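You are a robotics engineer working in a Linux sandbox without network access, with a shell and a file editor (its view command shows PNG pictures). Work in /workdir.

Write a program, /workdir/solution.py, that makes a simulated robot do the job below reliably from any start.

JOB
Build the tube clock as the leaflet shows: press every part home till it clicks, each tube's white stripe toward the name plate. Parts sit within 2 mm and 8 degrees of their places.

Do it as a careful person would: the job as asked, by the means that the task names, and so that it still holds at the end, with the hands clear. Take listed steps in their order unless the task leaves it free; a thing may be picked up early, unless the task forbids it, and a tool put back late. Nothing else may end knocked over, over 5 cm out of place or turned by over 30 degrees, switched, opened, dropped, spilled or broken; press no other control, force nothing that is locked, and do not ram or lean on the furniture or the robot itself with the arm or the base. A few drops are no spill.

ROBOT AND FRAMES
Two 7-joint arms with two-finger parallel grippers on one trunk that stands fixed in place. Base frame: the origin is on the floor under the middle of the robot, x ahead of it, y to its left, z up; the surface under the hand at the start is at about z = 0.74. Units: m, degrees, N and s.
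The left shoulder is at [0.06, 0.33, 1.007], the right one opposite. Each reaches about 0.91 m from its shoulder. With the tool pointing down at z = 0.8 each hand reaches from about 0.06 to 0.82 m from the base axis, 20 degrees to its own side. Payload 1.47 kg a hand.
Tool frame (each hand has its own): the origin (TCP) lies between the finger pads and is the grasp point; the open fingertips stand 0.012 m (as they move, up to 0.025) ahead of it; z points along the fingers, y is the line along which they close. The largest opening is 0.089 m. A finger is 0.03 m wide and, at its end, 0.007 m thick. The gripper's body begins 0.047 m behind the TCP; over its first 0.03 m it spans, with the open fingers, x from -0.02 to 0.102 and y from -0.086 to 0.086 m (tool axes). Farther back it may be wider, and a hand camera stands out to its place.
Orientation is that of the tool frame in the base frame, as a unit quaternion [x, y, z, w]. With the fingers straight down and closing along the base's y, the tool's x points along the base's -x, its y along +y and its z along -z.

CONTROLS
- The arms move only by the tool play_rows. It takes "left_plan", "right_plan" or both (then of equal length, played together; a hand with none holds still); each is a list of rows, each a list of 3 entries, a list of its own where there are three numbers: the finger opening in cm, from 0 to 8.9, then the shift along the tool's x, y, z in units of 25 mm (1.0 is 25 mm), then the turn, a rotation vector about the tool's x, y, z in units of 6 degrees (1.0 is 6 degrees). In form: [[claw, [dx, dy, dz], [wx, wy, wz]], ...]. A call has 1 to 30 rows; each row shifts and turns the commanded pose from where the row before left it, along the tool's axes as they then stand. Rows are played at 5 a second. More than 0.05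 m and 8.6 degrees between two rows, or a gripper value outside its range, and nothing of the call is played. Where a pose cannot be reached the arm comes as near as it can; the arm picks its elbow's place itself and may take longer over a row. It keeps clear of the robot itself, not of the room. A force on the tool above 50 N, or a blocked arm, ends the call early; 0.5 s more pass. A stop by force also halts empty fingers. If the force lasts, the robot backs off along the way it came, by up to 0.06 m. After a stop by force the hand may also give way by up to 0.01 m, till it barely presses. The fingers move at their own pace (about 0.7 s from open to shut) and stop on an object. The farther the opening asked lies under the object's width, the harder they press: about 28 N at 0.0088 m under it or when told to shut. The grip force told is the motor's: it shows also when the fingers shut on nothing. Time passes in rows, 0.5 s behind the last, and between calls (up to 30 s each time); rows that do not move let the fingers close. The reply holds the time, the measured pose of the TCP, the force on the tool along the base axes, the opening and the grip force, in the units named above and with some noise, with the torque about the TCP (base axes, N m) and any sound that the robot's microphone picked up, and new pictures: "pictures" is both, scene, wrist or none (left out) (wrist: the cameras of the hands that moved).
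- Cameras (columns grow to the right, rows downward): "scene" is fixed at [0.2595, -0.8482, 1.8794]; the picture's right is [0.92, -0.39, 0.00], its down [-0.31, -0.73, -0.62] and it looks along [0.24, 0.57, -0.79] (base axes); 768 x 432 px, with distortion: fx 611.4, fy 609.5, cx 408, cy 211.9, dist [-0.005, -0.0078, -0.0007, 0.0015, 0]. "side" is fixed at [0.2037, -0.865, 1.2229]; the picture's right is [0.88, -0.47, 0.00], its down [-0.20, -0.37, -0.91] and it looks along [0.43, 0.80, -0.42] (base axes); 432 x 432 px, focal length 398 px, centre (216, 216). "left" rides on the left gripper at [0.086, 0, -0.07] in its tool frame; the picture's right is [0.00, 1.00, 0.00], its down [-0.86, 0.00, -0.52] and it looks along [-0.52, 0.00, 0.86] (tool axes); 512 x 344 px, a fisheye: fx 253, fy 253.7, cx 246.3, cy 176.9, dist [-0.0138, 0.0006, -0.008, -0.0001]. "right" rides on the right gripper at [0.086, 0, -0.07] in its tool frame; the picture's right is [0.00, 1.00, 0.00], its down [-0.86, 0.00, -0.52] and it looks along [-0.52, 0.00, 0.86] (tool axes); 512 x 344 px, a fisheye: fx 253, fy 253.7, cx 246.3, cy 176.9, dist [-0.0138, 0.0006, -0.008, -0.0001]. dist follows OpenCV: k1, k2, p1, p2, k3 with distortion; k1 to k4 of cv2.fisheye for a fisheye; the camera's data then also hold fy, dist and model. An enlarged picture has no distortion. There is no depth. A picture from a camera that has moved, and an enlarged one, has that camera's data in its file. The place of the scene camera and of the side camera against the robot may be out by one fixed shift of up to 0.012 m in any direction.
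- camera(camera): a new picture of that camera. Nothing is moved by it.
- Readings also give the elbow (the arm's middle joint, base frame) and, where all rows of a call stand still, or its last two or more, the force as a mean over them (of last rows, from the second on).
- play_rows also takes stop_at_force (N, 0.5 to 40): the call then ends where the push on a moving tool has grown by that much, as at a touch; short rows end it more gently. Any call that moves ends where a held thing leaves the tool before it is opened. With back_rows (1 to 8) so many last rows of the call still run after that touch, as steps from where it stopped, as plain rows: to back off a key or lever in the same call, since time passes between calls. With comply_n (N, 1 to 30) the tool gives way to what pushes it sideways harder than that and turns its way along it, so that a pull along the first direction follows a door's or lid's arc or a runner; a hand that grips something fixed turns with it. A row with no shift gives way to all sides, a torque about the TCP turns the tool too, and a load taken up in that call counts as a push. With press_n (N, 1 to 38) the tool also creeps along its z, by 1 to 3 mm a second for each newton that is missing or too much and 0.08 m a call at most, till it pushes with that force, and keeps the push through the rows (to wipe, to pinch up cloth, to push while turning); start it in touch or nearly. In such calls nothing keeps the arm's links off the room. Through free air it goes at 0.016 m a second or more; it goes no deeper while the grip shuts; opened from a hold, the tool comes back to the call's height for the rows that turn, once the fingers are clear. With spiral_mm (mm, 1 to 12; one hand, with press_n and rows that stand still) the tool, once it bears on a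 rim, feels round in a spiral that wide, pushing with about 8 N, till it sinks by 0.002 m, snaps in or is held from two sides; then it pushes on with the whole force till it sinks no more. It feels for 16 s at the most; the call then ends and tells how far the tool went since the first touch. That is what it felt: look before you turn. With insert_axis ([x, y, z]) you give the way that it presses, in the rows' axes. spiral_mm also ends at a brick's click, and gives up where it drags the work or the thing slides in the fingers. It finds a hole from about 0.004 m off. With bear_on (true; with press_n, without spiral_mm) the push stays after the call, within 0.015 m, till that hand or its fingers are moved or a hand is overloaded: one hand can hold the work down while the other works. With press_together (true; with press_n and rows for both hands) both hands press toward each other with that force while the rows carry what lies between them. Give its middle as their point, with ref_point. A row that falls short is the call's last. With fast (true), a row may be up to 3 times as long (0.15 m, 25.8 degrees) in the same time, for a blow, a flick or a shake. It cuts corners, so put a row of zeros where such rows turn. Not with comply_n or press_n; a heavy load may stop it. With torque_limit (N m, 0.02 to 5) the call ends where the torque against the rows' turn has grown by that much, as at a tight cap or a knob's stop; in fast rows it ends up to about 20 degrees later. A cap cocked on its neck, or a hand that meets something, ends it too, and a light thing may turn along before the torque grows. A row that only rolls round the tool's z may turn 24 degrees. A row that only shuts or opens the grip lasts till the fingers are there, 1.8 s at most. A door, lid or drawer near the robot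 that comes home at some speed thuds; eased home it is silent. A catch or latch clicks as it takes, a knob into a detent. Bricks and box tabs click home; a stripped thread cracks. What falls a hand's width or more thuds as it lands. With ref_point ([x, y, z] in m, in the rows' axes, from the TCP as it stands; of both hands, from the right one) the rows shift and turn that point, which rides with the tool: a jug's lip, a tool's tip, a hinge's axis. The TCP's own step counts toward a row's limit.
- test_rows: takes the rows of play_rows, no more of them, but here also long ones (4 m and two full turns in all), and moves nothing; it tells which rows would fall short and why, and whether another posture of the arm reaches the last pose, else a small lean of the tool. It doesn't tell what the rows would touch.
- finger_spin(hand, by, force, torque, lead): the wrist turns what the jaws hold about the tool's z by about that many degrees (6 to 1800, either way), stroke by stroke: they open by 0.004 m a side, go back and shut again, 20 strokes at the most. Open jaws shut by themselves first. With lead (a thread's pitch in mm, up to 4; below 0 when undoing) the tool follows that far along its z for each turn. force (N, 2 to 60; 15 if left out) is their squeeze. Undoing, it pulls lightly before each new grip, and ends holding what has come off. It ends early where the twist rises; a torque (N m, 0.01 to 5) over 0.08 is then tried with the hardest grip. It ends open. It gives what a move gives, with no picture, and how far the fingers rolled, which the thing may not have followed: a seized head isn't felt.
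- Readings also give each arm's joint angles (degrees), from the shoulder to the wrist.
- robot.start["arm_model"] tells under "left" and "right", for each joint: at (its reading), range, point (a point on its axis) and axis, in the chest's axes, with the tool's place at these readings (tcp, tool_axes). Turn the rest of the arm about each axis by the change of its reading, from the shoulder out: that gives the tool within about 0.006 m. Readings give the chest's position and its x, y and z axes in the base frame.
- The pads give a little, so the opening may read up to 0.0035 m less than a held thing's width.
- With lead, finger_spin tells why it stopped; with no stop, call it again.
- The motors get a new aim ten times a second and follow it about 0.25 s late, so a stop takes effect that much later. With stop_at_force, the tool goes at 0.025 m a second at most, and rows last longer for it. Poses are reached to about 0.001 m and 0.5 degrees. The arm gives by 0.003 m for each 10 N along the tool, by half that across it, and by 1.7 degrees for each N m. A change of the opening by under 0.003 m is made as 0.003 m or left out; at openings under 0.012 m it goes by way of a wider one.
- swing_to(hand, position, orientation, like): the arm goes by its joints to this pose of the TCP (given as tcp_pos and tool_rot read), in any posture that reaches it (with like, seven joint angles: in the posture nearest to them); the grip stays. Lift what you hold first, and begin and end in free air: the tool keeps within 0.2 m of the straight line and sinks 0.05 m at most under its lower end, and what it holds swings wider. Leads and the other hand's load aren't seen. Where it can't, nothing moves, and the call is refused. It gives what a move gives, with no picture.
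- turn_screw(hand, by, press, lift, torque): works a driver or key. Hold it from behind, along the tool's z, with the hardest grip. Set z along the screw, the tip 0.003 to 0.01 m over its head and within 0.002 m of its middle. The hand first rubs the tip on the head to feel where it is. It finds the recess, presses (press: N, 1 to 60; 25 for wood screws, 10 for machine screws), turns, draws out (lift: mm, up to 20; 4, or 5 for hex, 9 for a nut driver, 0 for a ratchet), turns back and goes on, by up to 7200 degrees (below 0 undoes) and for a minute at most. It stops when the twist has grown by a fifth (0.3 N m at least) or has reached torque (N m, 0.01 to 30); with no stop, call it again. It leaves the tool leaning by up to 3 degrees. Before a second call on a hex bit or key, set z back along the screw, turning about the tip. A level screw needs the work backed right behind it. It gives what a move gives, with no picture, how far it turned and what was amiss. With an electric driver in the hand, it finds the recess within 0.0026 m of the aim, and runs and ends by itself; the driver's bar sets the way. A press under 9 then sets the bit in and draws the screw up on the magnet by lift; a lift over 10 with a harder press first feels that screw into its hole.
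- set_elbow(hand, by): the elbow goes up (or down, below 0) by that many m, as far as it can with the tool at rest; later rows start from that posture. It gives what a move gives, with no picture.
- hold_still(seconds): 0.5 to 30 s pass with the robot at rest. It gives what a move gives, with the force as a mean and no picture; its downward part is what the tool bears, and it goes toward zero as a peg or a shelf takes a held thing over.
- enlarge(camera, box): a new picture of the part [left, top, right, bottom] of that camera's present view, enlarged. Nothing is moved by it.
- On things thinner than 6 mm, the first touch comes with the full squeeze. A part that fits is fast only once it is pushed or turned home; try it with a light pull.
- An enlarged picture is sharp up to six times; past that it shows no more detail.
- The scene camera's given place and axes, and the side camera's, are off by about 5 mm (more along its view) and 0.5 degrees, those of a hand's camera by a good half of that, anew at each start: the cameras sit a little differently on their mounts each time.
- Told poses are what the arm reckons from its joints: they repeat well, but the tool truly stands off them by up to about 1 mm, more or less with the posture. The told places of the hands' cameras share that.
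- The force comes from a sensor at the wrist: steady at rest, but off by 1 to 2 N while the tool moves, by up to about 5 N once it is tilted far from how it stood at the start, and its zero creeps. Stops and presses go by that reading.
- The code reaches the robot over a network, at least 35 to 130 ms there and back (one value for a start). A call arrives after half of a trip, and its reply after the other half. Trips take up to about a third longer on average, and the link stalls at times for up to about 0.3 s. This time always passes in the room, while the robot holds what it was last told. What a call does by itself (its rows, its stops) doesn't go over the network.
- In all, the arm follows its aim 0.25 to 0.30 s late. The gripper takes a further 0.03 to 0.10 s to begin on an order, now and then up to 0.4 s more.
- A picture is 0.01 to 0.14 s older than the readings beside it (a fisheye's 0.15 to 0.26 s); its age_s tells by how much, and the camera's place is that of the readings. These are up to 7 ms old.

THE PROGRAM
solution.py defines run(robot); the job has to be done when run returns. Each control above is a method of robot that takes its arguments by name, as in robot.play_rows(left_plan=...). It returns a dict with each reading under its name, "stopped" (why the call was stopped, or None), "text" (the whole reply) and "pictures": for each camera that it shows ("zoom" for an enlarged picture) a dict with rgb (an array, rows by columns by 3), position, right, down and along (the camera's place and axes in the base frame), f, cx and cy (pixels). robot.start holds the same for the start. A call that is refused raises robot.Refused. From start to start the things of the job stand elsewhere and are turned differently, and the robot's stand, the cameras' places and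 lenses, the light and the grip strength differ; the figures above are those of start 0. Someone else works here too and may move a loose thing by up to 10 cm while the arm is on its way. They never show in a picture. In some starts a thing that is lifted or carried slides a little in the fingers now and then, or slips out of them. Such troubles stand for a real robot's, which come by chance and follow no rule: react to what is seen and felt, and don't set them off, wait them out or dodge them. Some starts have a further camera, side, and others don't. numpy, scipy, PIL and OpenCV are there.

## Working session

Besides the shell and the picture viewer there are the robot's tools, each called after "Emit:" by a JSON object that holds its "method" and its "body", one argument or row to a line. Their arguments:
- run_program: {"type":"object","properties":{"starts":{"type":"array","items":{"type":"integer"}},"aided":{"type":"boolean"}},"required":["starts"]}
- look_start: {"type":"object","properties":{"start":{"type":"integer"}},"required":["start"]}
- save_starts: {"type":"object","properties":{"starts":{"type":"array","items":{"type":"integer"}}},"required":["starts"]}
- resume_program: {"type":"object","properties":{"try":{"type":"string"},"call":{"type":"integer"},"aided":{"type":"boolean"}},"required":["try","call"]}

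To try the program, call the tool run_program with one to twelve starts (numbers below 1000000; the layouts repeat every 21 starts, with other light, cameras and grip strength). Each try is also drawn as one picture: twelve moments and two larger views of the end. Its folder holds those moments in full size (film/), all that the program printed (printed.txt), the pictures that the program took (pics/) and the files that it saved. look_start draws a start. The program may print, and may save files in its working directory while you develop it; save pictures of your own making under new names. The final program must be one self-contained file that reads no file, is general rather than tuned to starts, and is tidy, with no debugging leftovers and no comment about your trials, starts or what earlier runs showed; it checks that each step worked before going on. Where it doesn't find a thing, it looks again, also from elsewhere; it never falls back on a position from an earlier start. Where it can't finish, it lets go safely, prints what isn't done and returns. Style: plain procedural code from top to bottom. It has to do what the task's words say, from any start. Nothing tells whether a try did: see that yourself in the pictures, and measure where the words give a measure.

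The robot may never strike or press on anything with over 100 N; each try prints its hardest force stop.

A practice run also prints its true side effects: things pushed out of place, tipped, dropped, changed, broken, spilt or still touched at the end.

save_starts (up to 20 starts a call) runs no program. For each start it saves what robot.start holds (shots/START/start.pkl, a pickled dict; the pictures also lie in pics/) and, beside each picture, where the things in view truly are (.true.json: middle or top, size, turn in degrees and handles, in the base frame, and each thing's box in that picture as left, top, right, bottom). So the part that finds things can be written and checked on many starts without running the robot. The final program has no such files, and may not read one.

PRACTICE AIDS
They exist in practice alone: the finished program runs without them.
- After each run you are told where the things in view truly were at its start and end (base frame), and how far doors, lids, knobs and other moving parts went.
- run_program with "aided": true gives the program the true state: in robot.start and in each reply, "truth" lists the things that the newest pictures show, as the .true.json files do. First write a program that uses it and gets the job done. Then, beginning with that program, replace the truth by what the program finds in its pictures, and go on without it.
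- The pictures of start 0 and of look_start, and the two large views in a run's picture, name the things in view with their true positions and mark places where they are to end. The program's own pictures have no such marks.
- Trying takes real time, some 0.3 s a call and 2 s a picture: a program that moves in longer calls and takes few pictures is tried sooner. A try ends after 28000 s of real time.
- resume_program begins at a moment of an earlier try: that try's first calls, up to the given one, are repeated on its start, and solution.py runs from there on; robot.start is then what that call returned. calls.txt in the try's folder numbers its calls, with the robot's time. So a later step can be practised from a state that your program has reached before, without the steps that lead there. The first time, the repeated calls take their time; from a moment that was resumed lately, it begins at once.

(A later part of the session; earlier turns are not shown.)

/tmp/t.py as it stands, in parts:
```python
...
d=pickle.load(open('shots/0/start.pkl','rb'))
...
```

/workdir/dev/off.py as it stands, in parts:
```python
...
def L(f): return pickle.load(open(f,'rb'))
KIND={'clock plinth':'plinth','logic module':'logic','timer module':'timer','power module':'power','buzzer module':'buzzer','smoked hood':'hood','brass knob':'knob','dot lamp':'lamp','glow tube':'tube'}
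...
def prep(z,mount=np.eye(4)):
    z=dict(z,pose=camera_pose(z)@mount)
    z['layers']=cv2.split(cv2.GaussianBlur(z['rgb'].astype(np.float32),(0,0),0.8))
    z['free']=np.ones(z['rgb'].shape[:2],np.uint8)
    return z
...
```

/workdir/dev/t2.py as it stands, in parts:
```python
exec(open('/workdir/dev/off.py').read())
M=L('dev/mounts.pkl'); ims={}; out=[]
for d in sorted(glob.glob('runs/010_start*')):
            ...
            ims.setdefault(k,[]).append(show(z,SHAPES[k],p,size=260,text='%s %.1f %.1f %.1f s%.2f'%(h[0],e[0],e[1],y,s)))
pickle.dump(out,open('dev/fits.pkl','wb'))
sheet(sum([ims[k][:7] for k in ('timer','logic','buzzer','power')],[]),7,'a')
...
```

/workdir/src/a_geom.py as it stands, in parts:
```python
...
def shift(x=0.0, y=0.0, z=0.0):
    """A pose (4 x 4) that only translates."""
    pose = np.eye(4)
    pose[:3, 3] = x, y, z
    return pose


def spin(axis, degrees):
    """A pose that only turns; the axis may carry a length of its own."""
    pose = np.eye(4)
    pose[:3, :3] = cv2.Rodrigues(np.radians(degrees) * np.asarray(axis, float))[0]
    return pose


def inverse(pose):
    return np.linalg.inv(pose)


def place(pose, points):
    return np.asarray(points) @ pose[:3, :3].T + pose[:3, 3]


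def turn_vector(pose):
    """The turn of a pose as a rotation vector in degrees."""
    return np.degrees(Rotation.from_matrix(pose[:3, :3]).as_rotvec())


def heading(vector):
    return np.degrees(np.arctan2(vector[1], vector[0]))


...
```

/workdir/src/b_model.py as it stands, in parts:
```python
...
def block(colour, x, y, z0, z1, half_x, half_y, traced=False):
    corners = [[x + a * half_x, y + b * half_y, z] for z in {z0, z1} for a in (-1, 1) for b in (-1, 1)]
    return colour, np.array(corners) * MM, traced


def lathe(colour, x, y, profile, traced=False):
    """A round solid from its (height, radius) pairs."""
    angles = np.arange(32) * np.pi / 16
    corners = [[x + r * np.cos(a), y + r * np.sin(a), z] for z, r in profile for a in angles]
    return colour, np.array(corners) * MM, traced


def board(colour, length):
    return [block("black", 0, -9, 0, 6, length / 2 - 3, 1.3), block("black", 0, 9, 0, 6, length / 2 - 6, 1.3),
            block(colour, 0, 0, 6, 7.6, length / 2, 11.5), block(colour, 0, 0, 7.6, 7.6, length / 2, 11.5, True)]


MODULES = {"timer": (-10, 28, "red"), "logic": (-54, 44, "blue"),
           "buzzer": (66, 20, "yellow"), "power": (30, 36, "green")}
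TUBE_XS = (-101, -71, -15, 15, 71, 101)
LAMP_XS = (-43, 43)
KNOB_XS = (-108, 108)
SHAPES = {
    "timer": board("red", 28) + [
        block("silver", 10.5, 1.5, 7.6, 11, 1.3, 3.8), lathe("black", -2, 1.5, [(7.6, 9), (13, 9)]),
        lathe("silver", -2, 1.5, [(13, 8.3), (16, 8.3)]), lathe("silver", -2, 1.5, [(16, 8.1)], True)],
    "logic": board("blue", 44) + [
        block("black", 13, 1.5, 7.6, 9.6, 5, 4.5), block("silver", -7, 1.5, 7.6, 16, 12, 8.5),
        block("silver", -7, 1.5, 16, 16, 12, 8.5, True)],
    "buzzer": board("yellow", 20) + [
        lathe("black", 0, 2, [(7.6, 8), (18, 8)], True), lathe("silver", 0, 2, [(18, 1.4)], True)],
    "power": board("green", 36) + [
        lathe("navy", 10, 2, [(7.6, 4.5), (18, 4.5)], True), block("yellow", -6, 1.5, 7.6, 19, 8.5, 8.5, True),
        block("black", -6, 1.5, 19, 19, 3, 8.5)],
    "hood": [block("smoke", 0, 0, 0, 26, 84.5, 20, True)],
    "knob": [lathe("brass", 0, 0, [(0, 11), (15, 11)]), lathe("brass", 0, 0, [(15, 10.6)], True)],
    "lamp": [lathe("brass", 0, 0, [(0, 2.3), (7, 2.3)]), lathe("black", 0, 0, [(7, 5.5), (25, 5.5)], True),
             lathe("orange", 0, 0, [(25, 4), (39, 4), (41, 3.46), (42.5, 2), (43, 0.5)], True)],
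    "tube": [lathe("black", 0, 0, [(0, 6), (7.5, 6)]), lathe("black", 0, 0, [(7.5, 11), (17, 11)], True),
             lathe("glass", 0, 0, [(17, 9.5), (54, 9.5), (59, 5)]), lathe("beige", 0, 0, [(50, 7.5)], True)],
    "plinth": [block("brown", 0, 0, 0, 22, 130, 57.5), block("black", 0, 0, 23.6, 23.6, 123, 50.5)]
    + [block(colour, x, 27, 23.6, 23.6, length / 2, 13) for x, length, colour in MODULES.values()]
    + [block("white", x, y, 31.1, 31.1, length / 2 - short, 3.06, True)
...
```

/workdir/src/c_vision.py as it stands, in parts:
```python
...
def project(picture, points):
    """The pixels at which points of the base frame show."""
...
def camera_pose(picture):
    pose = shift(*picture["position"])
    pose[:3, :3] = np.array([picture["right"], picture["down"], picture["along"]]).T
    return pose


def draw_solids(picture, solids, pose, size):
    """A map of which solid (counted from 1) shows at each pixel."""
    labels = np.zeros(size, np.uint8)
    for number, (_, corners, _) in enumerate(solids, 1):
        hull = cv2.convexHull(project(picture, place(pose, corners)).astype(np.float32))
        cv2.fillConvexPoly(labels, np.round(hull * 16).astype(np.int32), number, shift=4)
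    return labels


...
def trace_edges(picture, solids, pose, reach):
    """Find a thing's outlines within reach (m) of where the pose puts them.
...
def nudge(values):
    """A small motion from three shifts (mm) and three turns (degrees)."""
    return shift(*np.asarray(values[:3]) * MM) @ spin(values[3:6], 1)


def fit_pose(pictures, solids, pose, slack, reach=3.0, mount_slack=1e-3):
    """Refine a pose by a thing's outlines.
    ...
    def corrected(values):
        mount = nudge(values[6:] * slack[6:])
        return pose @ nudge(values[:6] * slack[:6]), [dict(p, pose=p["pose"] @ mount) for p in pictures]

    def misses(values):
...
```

View /workdir/v/a.png

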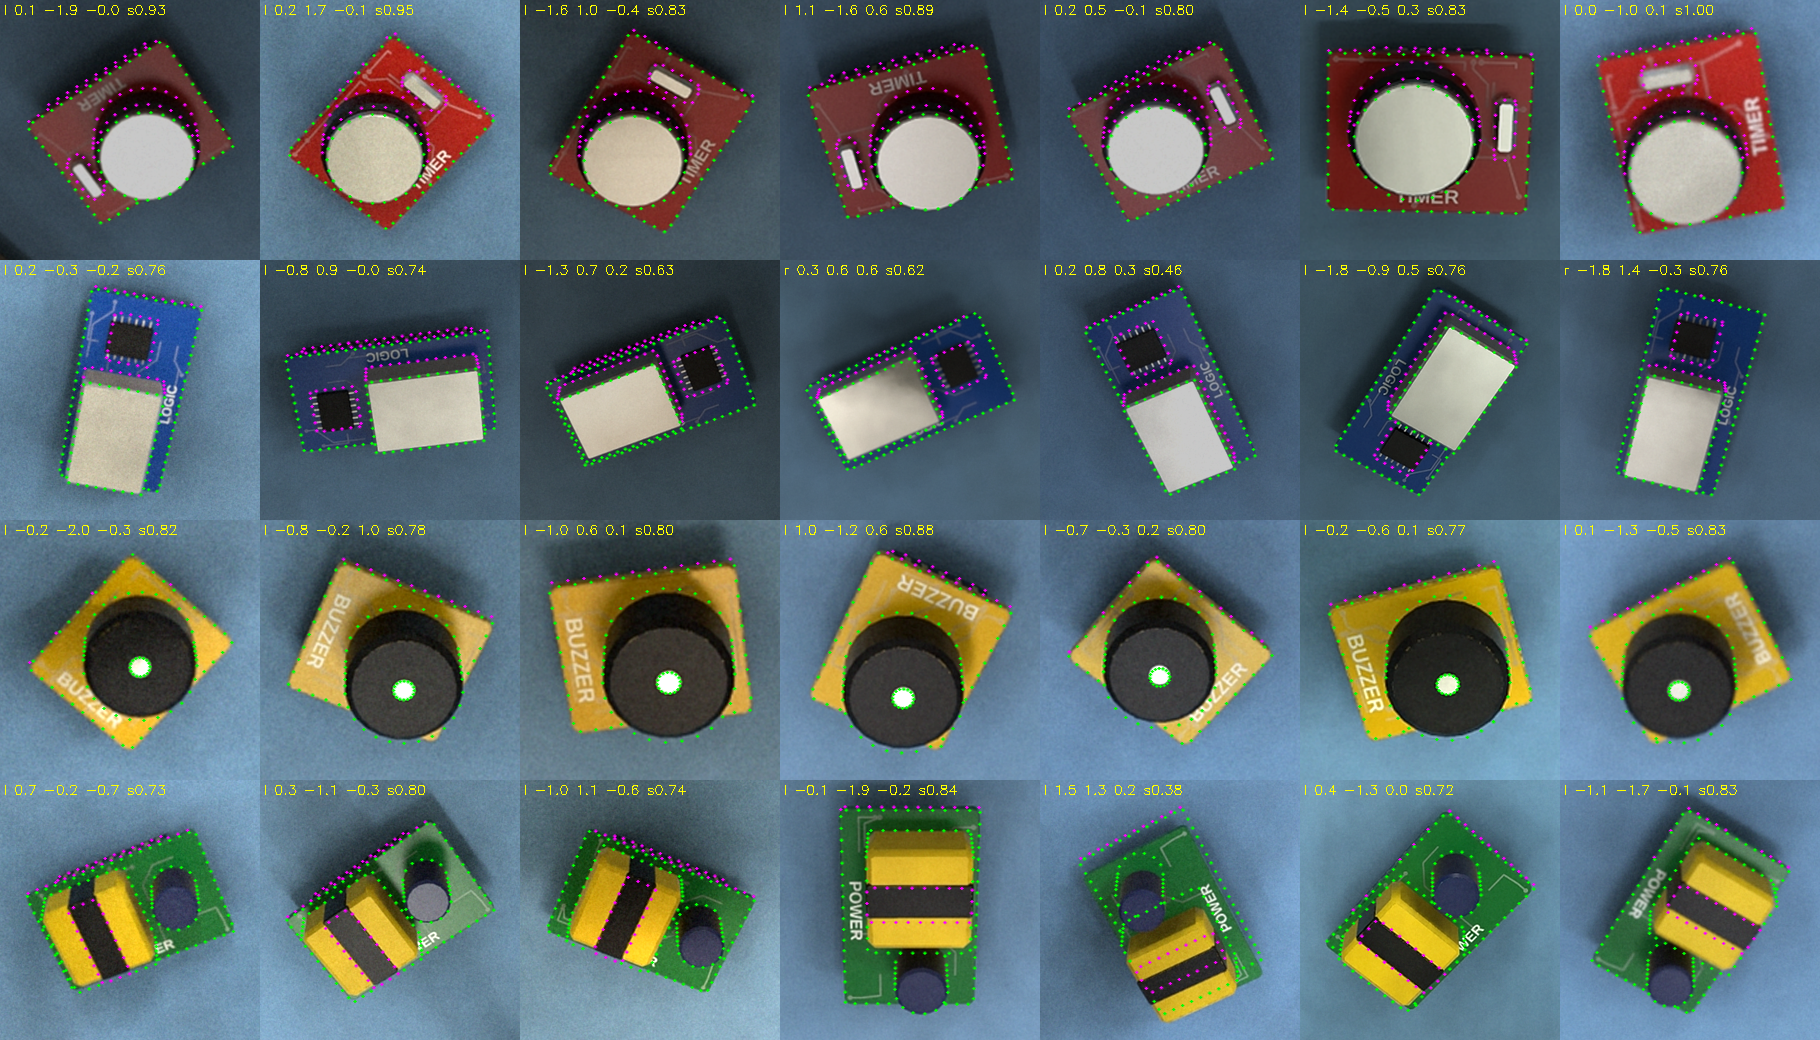

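View /workdir/v/b.png

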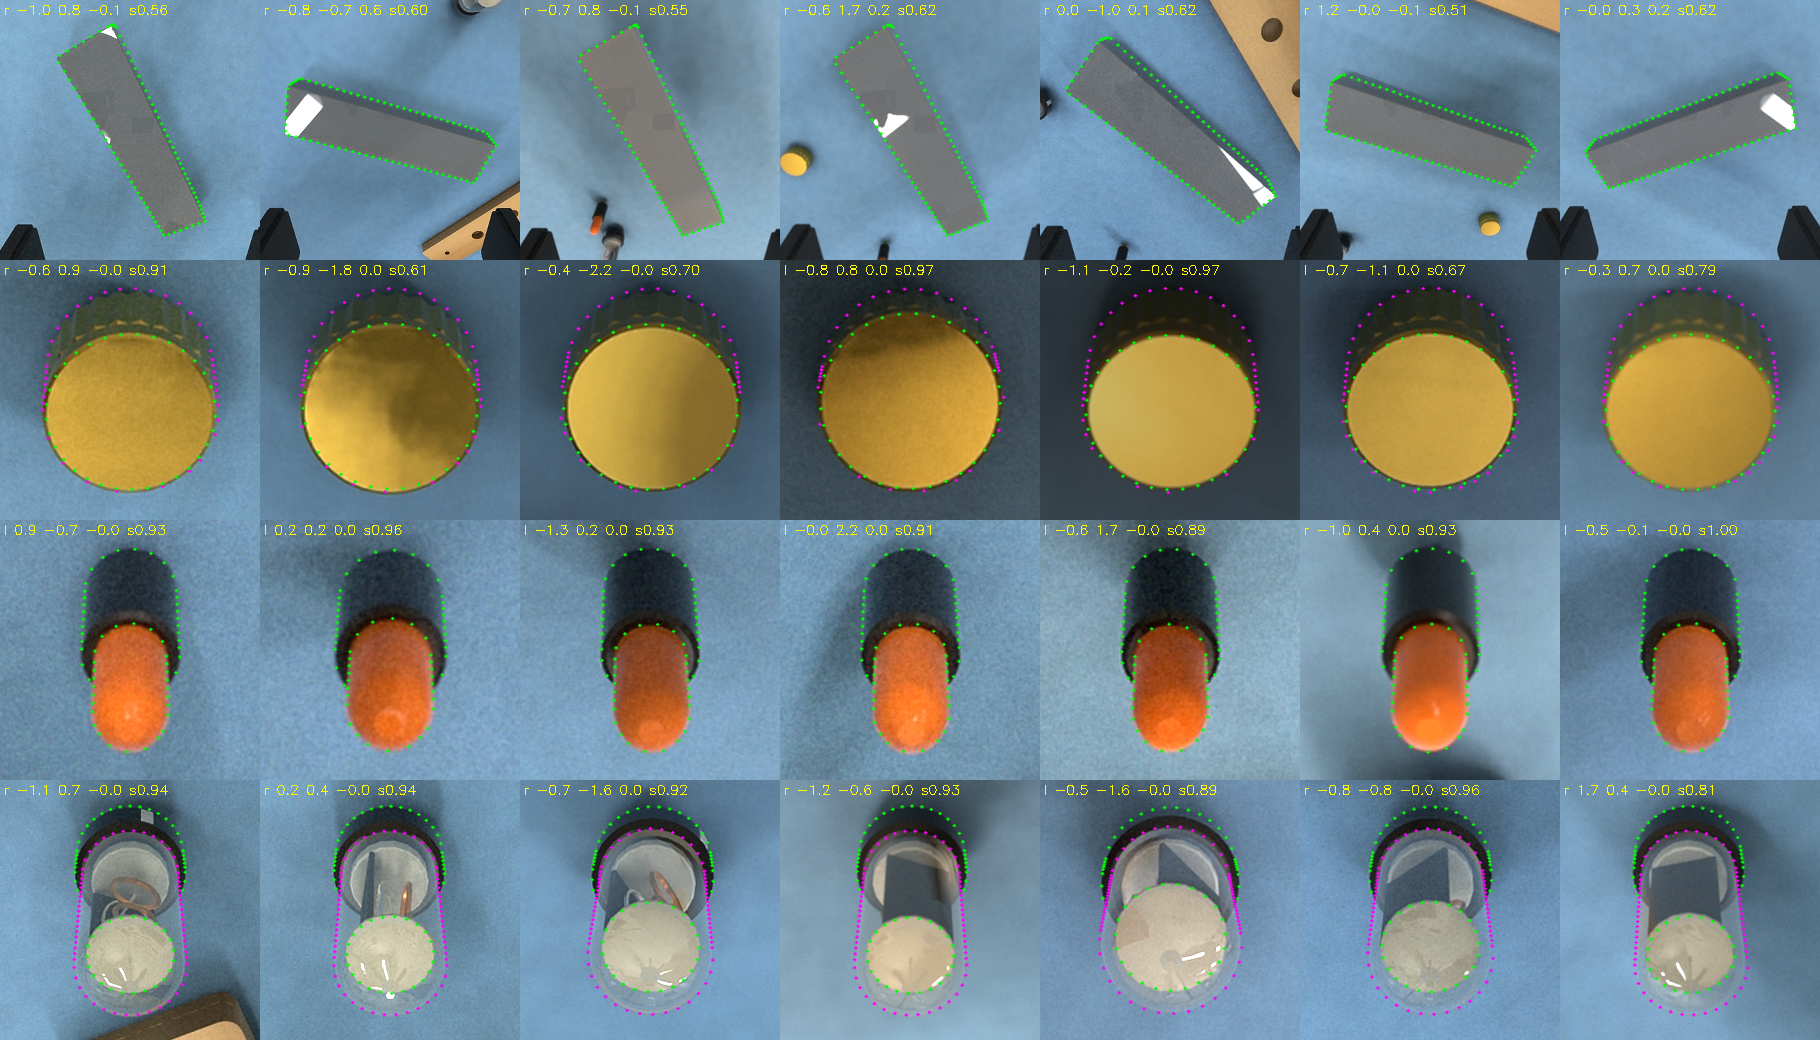

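```bash
cd /workdir; cat > dev/t3.py <<'E'
exec(open('/workdir/dev/off.py').read())
from scipy.optimize import least_squares
M=L('dev/mounts.pkl'); F=L('dev/fits.pkl')
for kind in sys.argv[1:]:
    data=[]
    S=SHAPES[kind]; tr=[i for i,s in enumerate(S) if s[2]]
    for k,h,f,p,s in F:
        if k!=kind or s<0.5: continue
        z=prep(L(f),M[f.rsplit('/',1)[0],h][0])
        p=fit_pose([z],S,p,[2,2,0,0,0,2],1.5)[0]
        for i in tr:
            e=trace_edges(z,[(c,v,j==i) for j,(c,v,_) in enumerate(S)],p,0.9*MM)
            ok=e[4]>3
            data.append((len({d[1] for d in data}|{f})-1,f,z,p,i,[a[ok] for a in e]))
    n=data[-1][0]+1
    def res(x):
        r=[]
        for j,f,z,p,i,(P,uv,nn,sc,w) in data:
            V=S[i][1]; c=(V.max(0)+V.min(0))/2; hf=np.maximum((V.max(0)-V.min(0))/2,1e-6)
            a=x[6*tr.index(i):][:6]*MM
            Q=P+a[:3]+(P-c)/hf*a[3:]
            b=x[6*len(tr)+3*j:][:3]
            r.append(((project(z,place(p@nudge([b[0],b[1],0,0,0,b[2]]),Q))-uv)*nn).sum(1)/sc/MM)
        return np.concatenate(r+[x[:2]*30,x[2:3]*(30 if kind in MODULES else 1),x*0.1])
    s=least_squares(res,np.zeros(6*len(tr)+3*n),loss='cauchy',f_scale=0.15,max_nfev=15)
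    print(kind,n,'med',np.median(np.abs(s.fun)).round(3))
    for q,i in enumerate(tr):
        V=S[i][1]*1000; c=(V.max(0)+V.min(0))/2; hf=(V.max(0)-V.min(0))/2; a=s.x[6*q:][:6]
        print('  ',S[i][0],'xy',(c+a[:3])[:2],'half',(hf+a[3:])[:2],'z',np.array([c[2]+a[2]-hf[2]-a[5],c[2]+a[2]+hf[2]+a[5]]))
E
time python dev/t3.py timer logic buzzer power hood knob lamp tube
```

```text
timer 9 med 0.055
   red xy [-0. -0.] half [14.1  11.59] z [7.6 7.6]
   silver xy [-2.   1.8] half [7.94 7.93] z [15.63 15.63]
logic 8 med 0.058
   blue xy [-0.  0.] half [22.15 11.6 ] z [7.6 7.6]
   silver xy [-7.04  1.64] half [11.76  8.24] z [15.59 15.59]
buzzer 9 med 0.034
   yellow xy [0. 0.] half [10.09 11.6 ] z [7.6 7.6]
   black xy [-0.01  1.98] half [7.98 7.98] z [ 8.38 16.48]
   silver xy [-0.02  1.98] half [1.42 1.42] z [17.39 17.39]
power 8 med 0.071
   green xy [-0.  0.] half [18.16 11.66] z [7.6 7.6]
   navy xy [10.03  1.95] half [4.37 4.4 ] z [ 7.81 18.47]
   yellow xy [-6.08  1.47] half [8.35 8.24] z [ 7.24 18.51]
hood 9 med 0.066
   smoke xy [0. 0.] half [84.19 19.84] z [-1.08 27.01]
knob 16 med 0.028
   brass xy [-0. -0.] half [10.44 10.44] z [15. 15.]
lamp 16 med 0.054
   black xy [-0.  0.] half [5.41 5.44] z [ 6.48 25.52]
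   orange xy [ 0.01 -0.02] half [4.04 4.05] z [25.52 42.58]
tube 11 med 0.062
   black xy [0. 0.] half [10.95 10.97] z [ 7.88 16.59]
   beige xy [-0.02  0.  ] half [7.58 7.64] z [49.76 49.76]
real	0m13.043s
user	0m20.099s
sys	0m0.179s
```

```bash
cd /workdir; python - <<'E'
s=open('src/b_model.py').read()
a=s.index('    "timer": board'); b=s.index('    "plinth"')
s=s[:a]+'''    "timer": board("red", 28) + [
        block("silver", 10.5, 2, 7.6, 10.8, 1.2, 3.8), lathe("black", -2, 1.9, [(7.6, 9), (13.6, 9)]),
        lathe("black", -2, 1.9, [(13.6, 8.3), (15.6, 8.3)]), lathe("silver", -2, 1.9, [(15.6, 7.9)], True)],
    "logic": board("blue", 44) + [
        block("black", 13, 1.5, 7.6, 9.6, 5, 4.5), block("silver", -7, 1.6, 7.6, 15.6, 12, 8.5),
        block("silver", -7, 1.6, 15.6, 15.6, 11.7, 8.2, True)],
    "buzzer": board("yellow", 20) + [
        lathe("black", 0, 2, [(7.6, 8), (16.6, 8), (17.5, 7.2)], True), lathe("silver", 0, 2, [(17.5, 1.4)], True)],
    "power": board("green", 36) + [
        lathe("navy", 10, 2, [(7.6, 4.4), (18.5, 4.4)], True), block("yellow", -6, 1.5, 7.6, 18.5, 8.4, 8.3, True),
        block("black", -6, 1.5, 18.8, 18.8, 2.8, 8.3)],
    "hood": [block("smoke", 0, 0, 0, 26.3, 84.3, 20, True)],
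    "knob": [lathe("shade", 0, 0, [(0, 11), (15, 11)]), lathe("brass", 0, 0, [(15, 10.45)], True)],
    "lamp": [lathe("brass", 0, 0, [(0, 2.3), (7, 2.3)]), lathe("black", 0, 0, [(6.8, 5.45), (25.3, 5.45)], True),
             lathe("orange", 0, 0, [(25.3, 4), (38.7, 4), (40.7, 3.46), (42.2, 2), (42.7, 0.5)], True)],
    "tube": [lathe("black", 0, 0, [(0, 6), (7.5, 6)]), lathe("black", 0, 0, [(7.8, 11), (16.7, 11)], True),
             lathe("glass", 0, 0, [(17, 9.3), (54, 9.3), (59, 5)]), lathe("beige", 0, 0, [(49.8, 7.6)], True)],
'''+s[b:]
s=s.replace('block("brown", 0, 0, 0, 22, 130, 57.5), block("black", 0, 0, 23.6, 23.6, 123, 50.5)','block("brown", 0, 0, 0, 22, 129.5, 57), block("black", 0, 0, 23.6, 23.6, 124, 51.5)')
s=s.replace('23.6, 23.6, length / 2, 13)','23.6, 23.6, length / 2 + 1, 14)')
open('src/b_model.py','w').write(s)
E
cat > dev/t4.py <<'E'
exec(open('/workdir/dev/off.py').read())
import json
for n in range(20):
    T={}
    for f in glob.glob(f'shots/{n}/pics/*.true.json'):
        for t in json.load(open(f))['things']: T[t['name'],tuple(t['centre'])]=t
    o=[]
    for t in T.values():
        k=KIND[t['name']]; c=np.array(t['centre'][:2])
        r,h=min((np.linalg.norm(c-[0.06,s*0.33]),s) for s in (1,-1))
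        az=heading(c-[0.06,h*0.33]); d=abs((t['yaw']-az+90)%180-90)
        if r>0.70: o.append('%s %.3f'%(k,r)+('(%d°)'%d if k in list(MODULES)+['hood'] else ''))
    p=[t for t in T.values() if 'plinth' in t['name']][0]
    print(n,len(T),p['centre'][:2],p['yaw'],'|',', '.join(o))
print(L('runs/010_start22/start.pkl')['arm_model']['left'])
E
python dev/t4.py
```

```text
0 16 [0.509, -0.105] 171.0 | knob 0.754, lamp 0.758, tube 0.701, tube 0.717
1 16 [0.589, 0.07] -90.0 | buzzer 0.731(48°), lamp 0.715
2 16 [0.589, 0.02] -90.0 | logic 0.752(27°), power 0.761(75°), knob 0.708, tube 0.703, tube 0.706
3 16 [0.464, 0.061] -125.0 | knob 0.741, lamp 0.733, tube 0.714
4 16 [0.586, -0.039] -88.0 | logic 0.738(81°), lamp 0.712, tube 0.750
5 16 [0.496, 0.044] -170.0 | buzzer 0.708(77°), knob 0.718, lamp 0.736, tube 0.713, tube 0.706
6 16 [0.547, 0.084] -81.0 | logic 0.709(79°), knob 0.725, knob 0.754, tube 0.745, tube 0.704, tube 0.715
7 16 [0.46, -0.014] 15.0 | timer 0.726(84°), knob 0.759, knob 0.758, tube 0.704, tube 0.719
8 16 [0.624, 0.019] -90.0 | tube 0.734, tube 0.788
9 16 [0.517, 0.03] 157.0 | knob 0.739, lamp 0.744, tube 0.768
10 16 [0.47, -0.061] -170.0 | timer 0.713(32°), knob 0.802, lamp 0.700
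11 16 [0.529, -0.078] 54.0 | buzzer 0.703(14°), knob 0.750, lamp 0.746
12 16 [0.53, -0.056] -85.0 | logic 0.728(66°), knob 0.705, tube 0.803, tube 0.778
13 16 [0.448, 0.057] -61.0 | lamp 0.702, tube 0.754
14 16 [0.458, -0.03] 177.0 | timer 0.748(88°), lamp 0.751, tube 0.700
15 16 [0.455, -0.088] -178.0 | logic 0.724(14°), buzzer 0.703(49°), knob 0.775, tube 0.752
16 16 [0.476, -0.107] 74.0 | logic 0.732(21°), tube 0.704, tube 0.720, tube 0.771
17 16 [0.589, -0.08] -90.0 | timer 0.819(50°), lamp 0.718, lamp 0.787
18 16 [0.513, -0.033] 74.0 | lamp 0.728, tube 0.713
19 16 [0.562, -0.102] 85.0 | logic 0.716(59°), knob 0.728, lamp 0.736, tube 0.710, tube 0.841
{'at': [-61.23, -22.98, 46.2, 127.57, 17.49, 69.73, 156.35], 'range': [[-175.0, 175.0], [-116.0, 118.0], [-175.0, 175.0], [-3.0, 181.0], [-175.0, 175.0], [-95.0, 178.0], [-175.0, 175.0]], 'point': [[0.06, 0.33, 0.0], [0.06, 0.33, 0.0], [0.0049, 0.2297, 0.2697], [0.0543, 0.2408, 0.2839], [0.3814, 0.3585, 0.2344], [0.3814, 0.3585, 0.2344], [0.4509, 0.389, 0.1373]], 'axis': [[0.0, 0.0, -1.0], [-0.8766, 0.4813, 0.0], [0.1879, 0.3422, -0.9206], [-0.2868, 0.9156, 0.2818], [-0.8591, -0.376, 0.3471], [-0.4009, 0.9161, 0.0001], [0.0007, 0.0003, 1.0]], 'slides': [False, False, False, False, False, False, False], 'tcp': [0.4508, 0.3889, -0.0125], 'tool_axes': [[-1.0, 0.0002, 0.0007], [0.0002, 1.0, -0.0003], [-0.0007, -0.0003, -1.0]]}
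```

```bash
cd /workdir; python - <<'E'
s=open('src/c_vision.py').read()
s=s.replace('''        mount = nudge(values[6:] * slack[6:])
        return pose @ nudge(values[:6] * slack[:6]), [dict(p, pose=p["pose"] @ mount) for p in pictures]
''','''        return pose @ nudge(values[:6] * slack[:6]), [remount(p, nudge(values[6:] * slack[6:])) for p in pictures]
''')
s=s.replace('''def draw_solids(''','''def remount(picture, correction):
    """The picture with its camera set right on its mount."""
    mount = picture["mount"] @ correction
    return dict(picture, mount=mount, pose=mount @ inverse(picture["mount"]) @ picture["pose"])


def draw_solids(''')
open('src/c_vision.py','w').write(s)
s=open('dev/off.py').read()
s=s.replace("z=dict(z,pose=camera_pose(z)@mount)","z=dict(z,pose=camera_pose(z)@mount); z['mount']=z['pose']")
open('dev/off.py','w').write(s)
s=open('src/b_model.py').read()
s+='''def tip_reach(gap):
    """How far the fingertips stand ahead of the TCP at an opening."""
    return np.sqrt(0.055 ** 2 - ((gap - 0.019) / 2) ** 2) - 0.0296


def hand_solids(gap):
    """The gripper in its tool frame: both fingers with their knuckles, then palm, wrist and cameras."""
    half, tip = gap / 2 / MM, tip_reach(gap) / MM
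    solids = []
    for side in (-1, 1):
        solids += [block("hand", 0, side * (half + 3.5), tip - 12, tip, 15, 3.5),
                   block("hand", 0, side * (half + 7), tip - 47, tip - 12, 15.5, 7),
                   block("hand", 0, side * (34 + 0.7 * half), -70, tip - 47, 13, 24)]
    return solids + [block("hand", 0, 0, -90, -47, 24, 52), block("hand", 0, 0, -260, -90, 42, 50),
                     block("hand", 88, 0, -100, -60, 18, 15), block("hand", -48, 0, -125, -80, 14, 17)]


'''
open('src/b_model.py','w').write(s)
E
cat > src/e_motion.py <<'E'
# ---------------------------------------------------------------- arms

ARMS = {}


def take_readings(reply):
    """Keep the newest readings of both arms."""
    for hand, arm in ARMS.items():
        if hand + "_tcp_pos" in reply:
            arm["tool"] = shift(*reply[hand + "_tcp_pos"])
            arm["tool"][:3, :3] = Rotation.from_quat(reply[hand + "_tool_rot"]).as_matrix()
            arm["gap"] = reply[hand + "_finger_gap"]
            arm["joints"] = np.array(reply[hand + "_joint angles"])
    return reply


def learn_arms(start):
    for hand in HANDS:
        model, chest = start["arm_model"][hand], np.array(start["chest position"])
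        rest = shift(*(chest + model["tcp"]))
        rest[:3, :3] = Rotation.from_matrix(np.array(model["tool_axes"]).T).as_matrix()
        axes = np.array(model["axis"])
        ARMS[hand] = {"at": np.array(model["at"]), "range": np.array(model["range"]), "rest": rest,
                      "points": chest + model["point"], "axes": axes / np.linalg.norm(axes, axis=1)[:, None],
                      "opening": start[hand + "_finger_gap"], "lens": start["pictures"][hand], "fix": np.eye(4)}
    take_readings(start)
    for arm in ARMS.values():
        arm["mount"] = inverse(arm["tool"]) @ camera_pose(arm["lens"])


def arm_chain(hand, joints):
    """The tool's pose and each joint's point and axis at these joint angles."""
    arm, moved, points, axes = ARMS[hand], np.eye(4), [], []
    for point, axis, angle in zip(arm["points"], arm["axes"], joints - arm["at"]):
        points.append(place(moved, point))
        axes.append(moved[:3, :3] @ axis)
        link = spin(axis, angle)
        link[:3, 3] = point - link[:3, :3] @ point
        moved = moved @ link
    return moved @ arm["rest"], np.array(points), np.array(axes)


def joints_for(hand, tool):
    """Joint angles of the elbow-up posture for a tool pose, or None if it is out of easy reach."""
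    arm = ARMS[hand]
    wrist = place(tool, -0.25 * Z) - arm["points"][0]
    joints = np.array([heading(wrist) * arm["axes"][0, 2], 20, 0, 90, 0, 70, 0])
    now, _, axes = arm_chain(hand, joints)
    joints[6] = heading([now[:3, 0] @ tool[:3, 0], np.cross(now[:3, 0], tool[:3, 0]) @ axes[6]])
    low, high = arm["range"][:, 0] + 10, arm["range"][:, 1] - 10
    ease = np.array([1, 1, 0.35, 1, 0.6, 1, 1])
    for _ in range(25):
        now, points, axes = arm_chain(hand, joints)
        miss = np.r_[tool[:3, 3] - now[:3, 3], 0.25 * cv2.Rodrigues(tool[:3, :3] @ now[:3, :3].T)[0].ravel()]
        if np.linalg.norm(miss) < 0.3 * MM:
            return joints if np.all((low < joints) & (joints < high)) else None
        jacobian = np.vstack([np.cross(axes, now[:3, 3] - points).T, 0.25 * axes.T]) * ease
        change = np.degrees(jacobian.T @ np.linalg.solve(jacobian @ jacobian.T + 2e-4 * np.eye(6), miss)) * ease
        joints = joints + change * min(1, 25 / np.abs(change).max())
    return None


def play(robot, hand, rows, **options):
    for first in range(0, len(rows), 30):
        reply = take_readings(robot.play_rows(**{hand + "_plan": rows[first:first + 30]}, **options))
        if reply["stopped"]:
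            break
    return reply


def still_rows(hand, count):
    return [[ARMS[hand]["opening"] * 100, [0, 0, 0], [0, 0, 0]]] * count


def move_straight(robot, hand, goal, pace=0.03, **options):
    """Move the tool along a line, by pace (m) a row."""
    step = inverse(ARMS[hand]["tool"]) @ goal
    turn = turn_vector(step)
    count = int(max(np.linalg.norm(step[:3, 3]) / pace, np.linalg.norm(turn) / 8)) + 1
    rows = [[ARMS[hand]["opening"] * 100, (place(spin(turn, -k / count), step[:3, 3]) / count / 0.025).tolist(),
             (turn / count / 6).tolist()] for k in range(count)]
    return play(robot, hand, rows, **options)


def set_opening(robot, hand, opening):
    ARMS[hand]["opening"] = float(np.clip(opening, 0, 0.089))
    return play(robot, hand, still_rows(hand, 2))


def swing(robot, hand, goal):
    joints = joints_for(hand, goal)
    if joints is None:
        raise Setback("a pose is out of reach")
    take_readings(robot.swing_to(hand=hand, position=goal[:3, 3].tolist(), like=joints.tolist(),
                                 orientation=Rotation.from_matrix(goal[:3, :3]).as_quat().tolist()))


def tool_down(yaw, lean=0.0):
    """The tool pointing down with its camera toward yaw, leaning so that the camera rises."""
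    return spin(Z, yaw) @ spin(Y, -lean) @ spin(X, 180)


def raised(pose, height):
    return shift(z=height) @ pose


class Setback(Exception):
    """A step did not work and has to be tried afresh."""


def prepare(hand, picture):
    """Add to a hand camera's picture its pose, its smoothed layers and where the fingers hide nothing."""
    arm = ARMS[hand]
    picture = remount(dict(picture, pose=camera_pose(picture), mount=arm["tool"] @ arm["mount"]), arm["fix"])
    fingers = draw_solids(picture, hand_solids(arm["gap"])[:6], arm["tool"], picture["rgb"].shape[:2])
    picture["free"] = cv2.erode((fingers == 0).astype(np.uint8), np.ones((7, 7), np.uint8))
    picture["layers"] = cv2.split(cv2.GaussianBlur(picture["rgb"].astype(np.float32), (0, 0), 0.8))
    return picture


def close_up(robot, hand, points, margin=0.012):
    """An enlarged picture around points of the base frame."""
    arm = ARMS[hand]
    lens = dict(arm["lens"], pose=arm["tool"] @ arm["mount"])
    pixels = project(lens, points)
    distance = np.linalg.norm(np.mean(points, 0) - lens["pose"][:3, 3])
    size = np.array(lens["rgb"].shape[1::-1])
    half = np.clip(np.ptp(pixels, axis=0).max() / 2 + margin * lens["f"] / distance, 43, 140)
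    middle = np.clip((pixels.min(0) + pixels.max(0)) / 2, half, size - half)
    box = np.r_[middle - half, middle + half].astype(int).tolist()
    return prepare(hand, robot.enlarge(camera=hand, box=box)["pictures"]["zoom"])


def corners_of(kind, pose):
    return place(pose, np.concatenate([corners for _, corners, _ in SHAPES[kind]]))


E
cat > dev/exp1.py <<'E'
import pickle
np.set_printoptions(precision=2,suppress=True,linewidth=160)
KIND={'clock plinth':'plinth','logic module':'logic','timer module':'timer','power module':'power','buzzer module':'buzzer','smoked hood':'hood','brass knob':'knob','dot lamp':'lamp','glow tube':'tube'}
def tpose(t): return shift(t['centre'][0],t['centre'][1],TABLE_Z)@spin(Z,t['yaw'])
N=[0]
def keep(name,z,**kw):
    N[0]+=1; pickle.dump(dict({k:v for k,v in z.items() if k!='layers'},**kw),open('%03d_%s.pkl'%(N[0],name),'wb'))
def six(T): return np.r_[T[:3,3]*1000,turn_vector(T)]
GR={'timer':((-2,1.9),18,8.8),'logic':((-7,1.6),17,8.8),'buzzer':((0,2),16,8.8),'power':((-6,1.5),17,8.8),'hood':((0,0),40,10),'knob':((0,0),22,2.5),'lamp':((0,0),11,9.5),'tube':((0,0),19,30)}
def run(robot):
    learn_arms(robot.start)
    T={}
    def add(r):
        for t in r.get('truth',[]): T[t['name'],tuple(t['centre'])]=t
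    add(robot.start)
    park=lambda h: swing(robot,h,shift(0.28,0.5 if h=='left' else -0.5,1.03)@tool_down(35 if h=='left' else -35))
    park('right')
    PL={}
    for h,s in (('left',1),('right',-1)):
        swing(robot,h,shift(0.5,0.3*s,1.05)@tool_down(0,40)); add(robot.camera(camera=h))
        P=tpose([t for t in T.values() if 'plinth' in t['name']][0])
        az=heading(P[:3,3]-ARMS[h]['points'][0]); pics=[]
        for roll,dx in ((-120,0.03),(0,-0.03),(120,0.0)):
            swing(robot,h,shift(*place(P,[dx,0,0.15+dx]))@tool_down(az+roll)); robot.hold_still(seconds=0.5)
            pics.append(close_up(robot,h,corners_of('plinth',P),0)); keep('cal',pics[-1])
        rings=[(c,v,tr and len(v)>4) for c,v,tr in SHAPES['plinth']]
        p,s_,m=fit_pose(pics,rings,P,[5,5,0,0,0,3],6,[2,2,3,.4,.4,.4])
        p,s_,m2=fit_pose([remount(z,m) for z in pics],SHAPES['plinth'],p,[5,5,0,0,0,3],1,[2,2,3,.4,.4,.4])
        ARMS[h]['fix']=m@m2; PL[h]=p
        print(h,'cal',six(m@m2),s_,six(inverse(P)@p))
        park(h)
    things=[(KIND[t['name']],tpose(t)) for t in T.values()]
    seats=[(k,shift(x*MM,0.027,0.025)) for k,(x,_,_) in MODULES.items()]+[('hood',shift(0,0.027,0.0236))]+[('knob',shift(x*MM,.027,.030)) for x in KNOB_XS]+[('lamp',shift(x*MM,-.026,.0245)) for x in LAMP_XS]+[('tube',shift(x*MM,-.026,.024)) for x in TUBE_XS[:3]]
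    last=None; done=[]
    for kind,seat in seats:
        (gx,gy),w,fl=GR[kind]; plan=None
        for i,(k,P) in enumerate(things):
            if k!=kind or plan: continue
            for h in sorted(HANDS,key=lambda h:np.linalg.norm(P[:3,3]-ARMS[h]['points'][0])):
                for phi in (0,180):
                    G=shift(gx*MM,gy*MM,fl*MM+tip_reach(w*MM))@tool_down(phi)
                    if not plan and all(joints_for(h,x) is not None for x in (P@G,raised(P@G,0.12),PL[h]@seat@G,raised(PL[h]@seat@G,0.1))): plan=i,h,P,G
        if not plan: print('no plan',kind); continue
        i,h,P,G=plan; things.pop(i); arm=ARMS[h]
        if last and last!=h: park(last)
        last=h
        swing(robot,h,raised(P@G,0.12)); move_straight(robot,h,raised(P@G,0.07)); set_opening(robot,h,w*MM+0.014)
        z=close_up(robot,h,corners_of(kind,P)); rnd=kind in('knob','lamp','tube')
        P2,s,_=fit_pose([z],SHAPES[kind],P,[4,4,0,0,0,0 if rnd else 3],3); keep('hov_'+kind,z,P=P2)
        print('==',kind,h,'fit',six(inverse(P)@P2),round(s,2)); P=P2
        move_straight(robot,h,raised(P@G,0.02)); r=move_straight(robot,h,P@G,0.01,stop_at_force=4)
        print(' down',r['stopped'],six(inverse(P@G)@arm['tool']))
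        r=set_opening(robot,h,0); print(' gap',arm['gap'],r[h+'_grip_force'],r[h+'_ft_force'])
        H=inverse(arm['tool'])@P
        r=move_straight(robot,h,raised(arm['tool'],0.12),0.02); print(' lift',r['stopped'],arm['gap'])
        def inhand(tag):
            P=arm['tool']@H; z=close_up(robot,h,corners_of(kind,P),0.006)
            P2,s,_=fit_pose([z],SHAPES[kind],P,[1,1,1,1,2,0 if rnd else 1],2); keep(tag+kind,z,P=P2,P0=P)
            print(' inhand',six(inverse(P)@P2),round(s,2),arm['gap'])
            return inverse(arm['tool'])@P2
        inhand('lift_')
        goal=PL[h]@seat@G
        swing(robot,h,raised(goal,0.085)@shift(-0.04,0,0)); robot.hold_still(seconds=0.5)
        H=inhand('held_')
        S=PL[h]@seat
        z=close_up(robot,h,place(S,[[-.06,-.06,0],[.06,.06,0],[-.06,.06,0],[.06,-.06,0]]),0)
        solids=SHAPES['plinth']+[(c,place(s_,v),False) for k,s_ in done for c,v,_ in SHAPES[k]]+[(c,place(inverse(PL[h])@arm['tool']@H,v),False) for c,v,_ in SHAPES[kind]]
        p,s,_=fit_pose([z],solids,PL[h],[2,2,0,0,0,1],1.5); keep('seat_'+kind,z,P=p)
        print(' plinth',six(inverse(PL[h])@p),round(s,2)); PL[h]=p; S=p@seat
        if rnd: H=inverse(G)@shift(*(G@H)[:3,3])
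        goal=S@inverse(H)
        move_straight(robot,h,raised(goal,0.04)); move_straight(robot,h,raised(goal,0.014),0.015); move_straight(robot,h,raised(goal,0.013))
        print(' above',six(inverse(S)@arm['tool']@H))
        r=move_straight(robot,h,raised(goal,-0.003),0.004,stop_at_force=3)
        print(' touch',r['stopped'],six(inverse(S)@arm['tool']@H),r[h+'_ft_force'],r.get('sound'))
        r=play(robot,h,still_rows(h,10),press_n=26,spiral_mm=2)
        print(' press',r['stopped'],six(inverse(S)@arm['tool']@H),r[h+'_ft_force'],[l for l in r['text'].split('\n') if not l.startswith(('left_','right_','chest'))],[k for k in r if not k.startswith(('left_','right_'))])
        r=take_readings(robot.hold_still(seconds=0.5)); print(' after',six(inverse(S)@arm['tool']@H),r[h+'_ft_force'])
        inhand('pressed_')
        set_opening(robot,h,w*MM+0.008)
        move_straight(robot,h,raised(arm['tool'],0.07))
        z=close_up(robot,h,corners_of(kind,S)); P2,s,_=fit_pose([z],SHAPES[kind],S,[.2,.2,3,0,0,0 if rnd else 1],2); keep('done_'+kind,z,P=P2)
        print(' seen',six(inverse(S)@P2),round(s,2))
        move_straight(robot,h,raised(arm['tool'],0.04))
        done.append((kind,seat))
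    park(last)
E
cat src/{a_geom,b_model,c_vision,e_motion}.py dev/exp1.py > solution.py; python -c "import solution"
```

```text
(no output)
```

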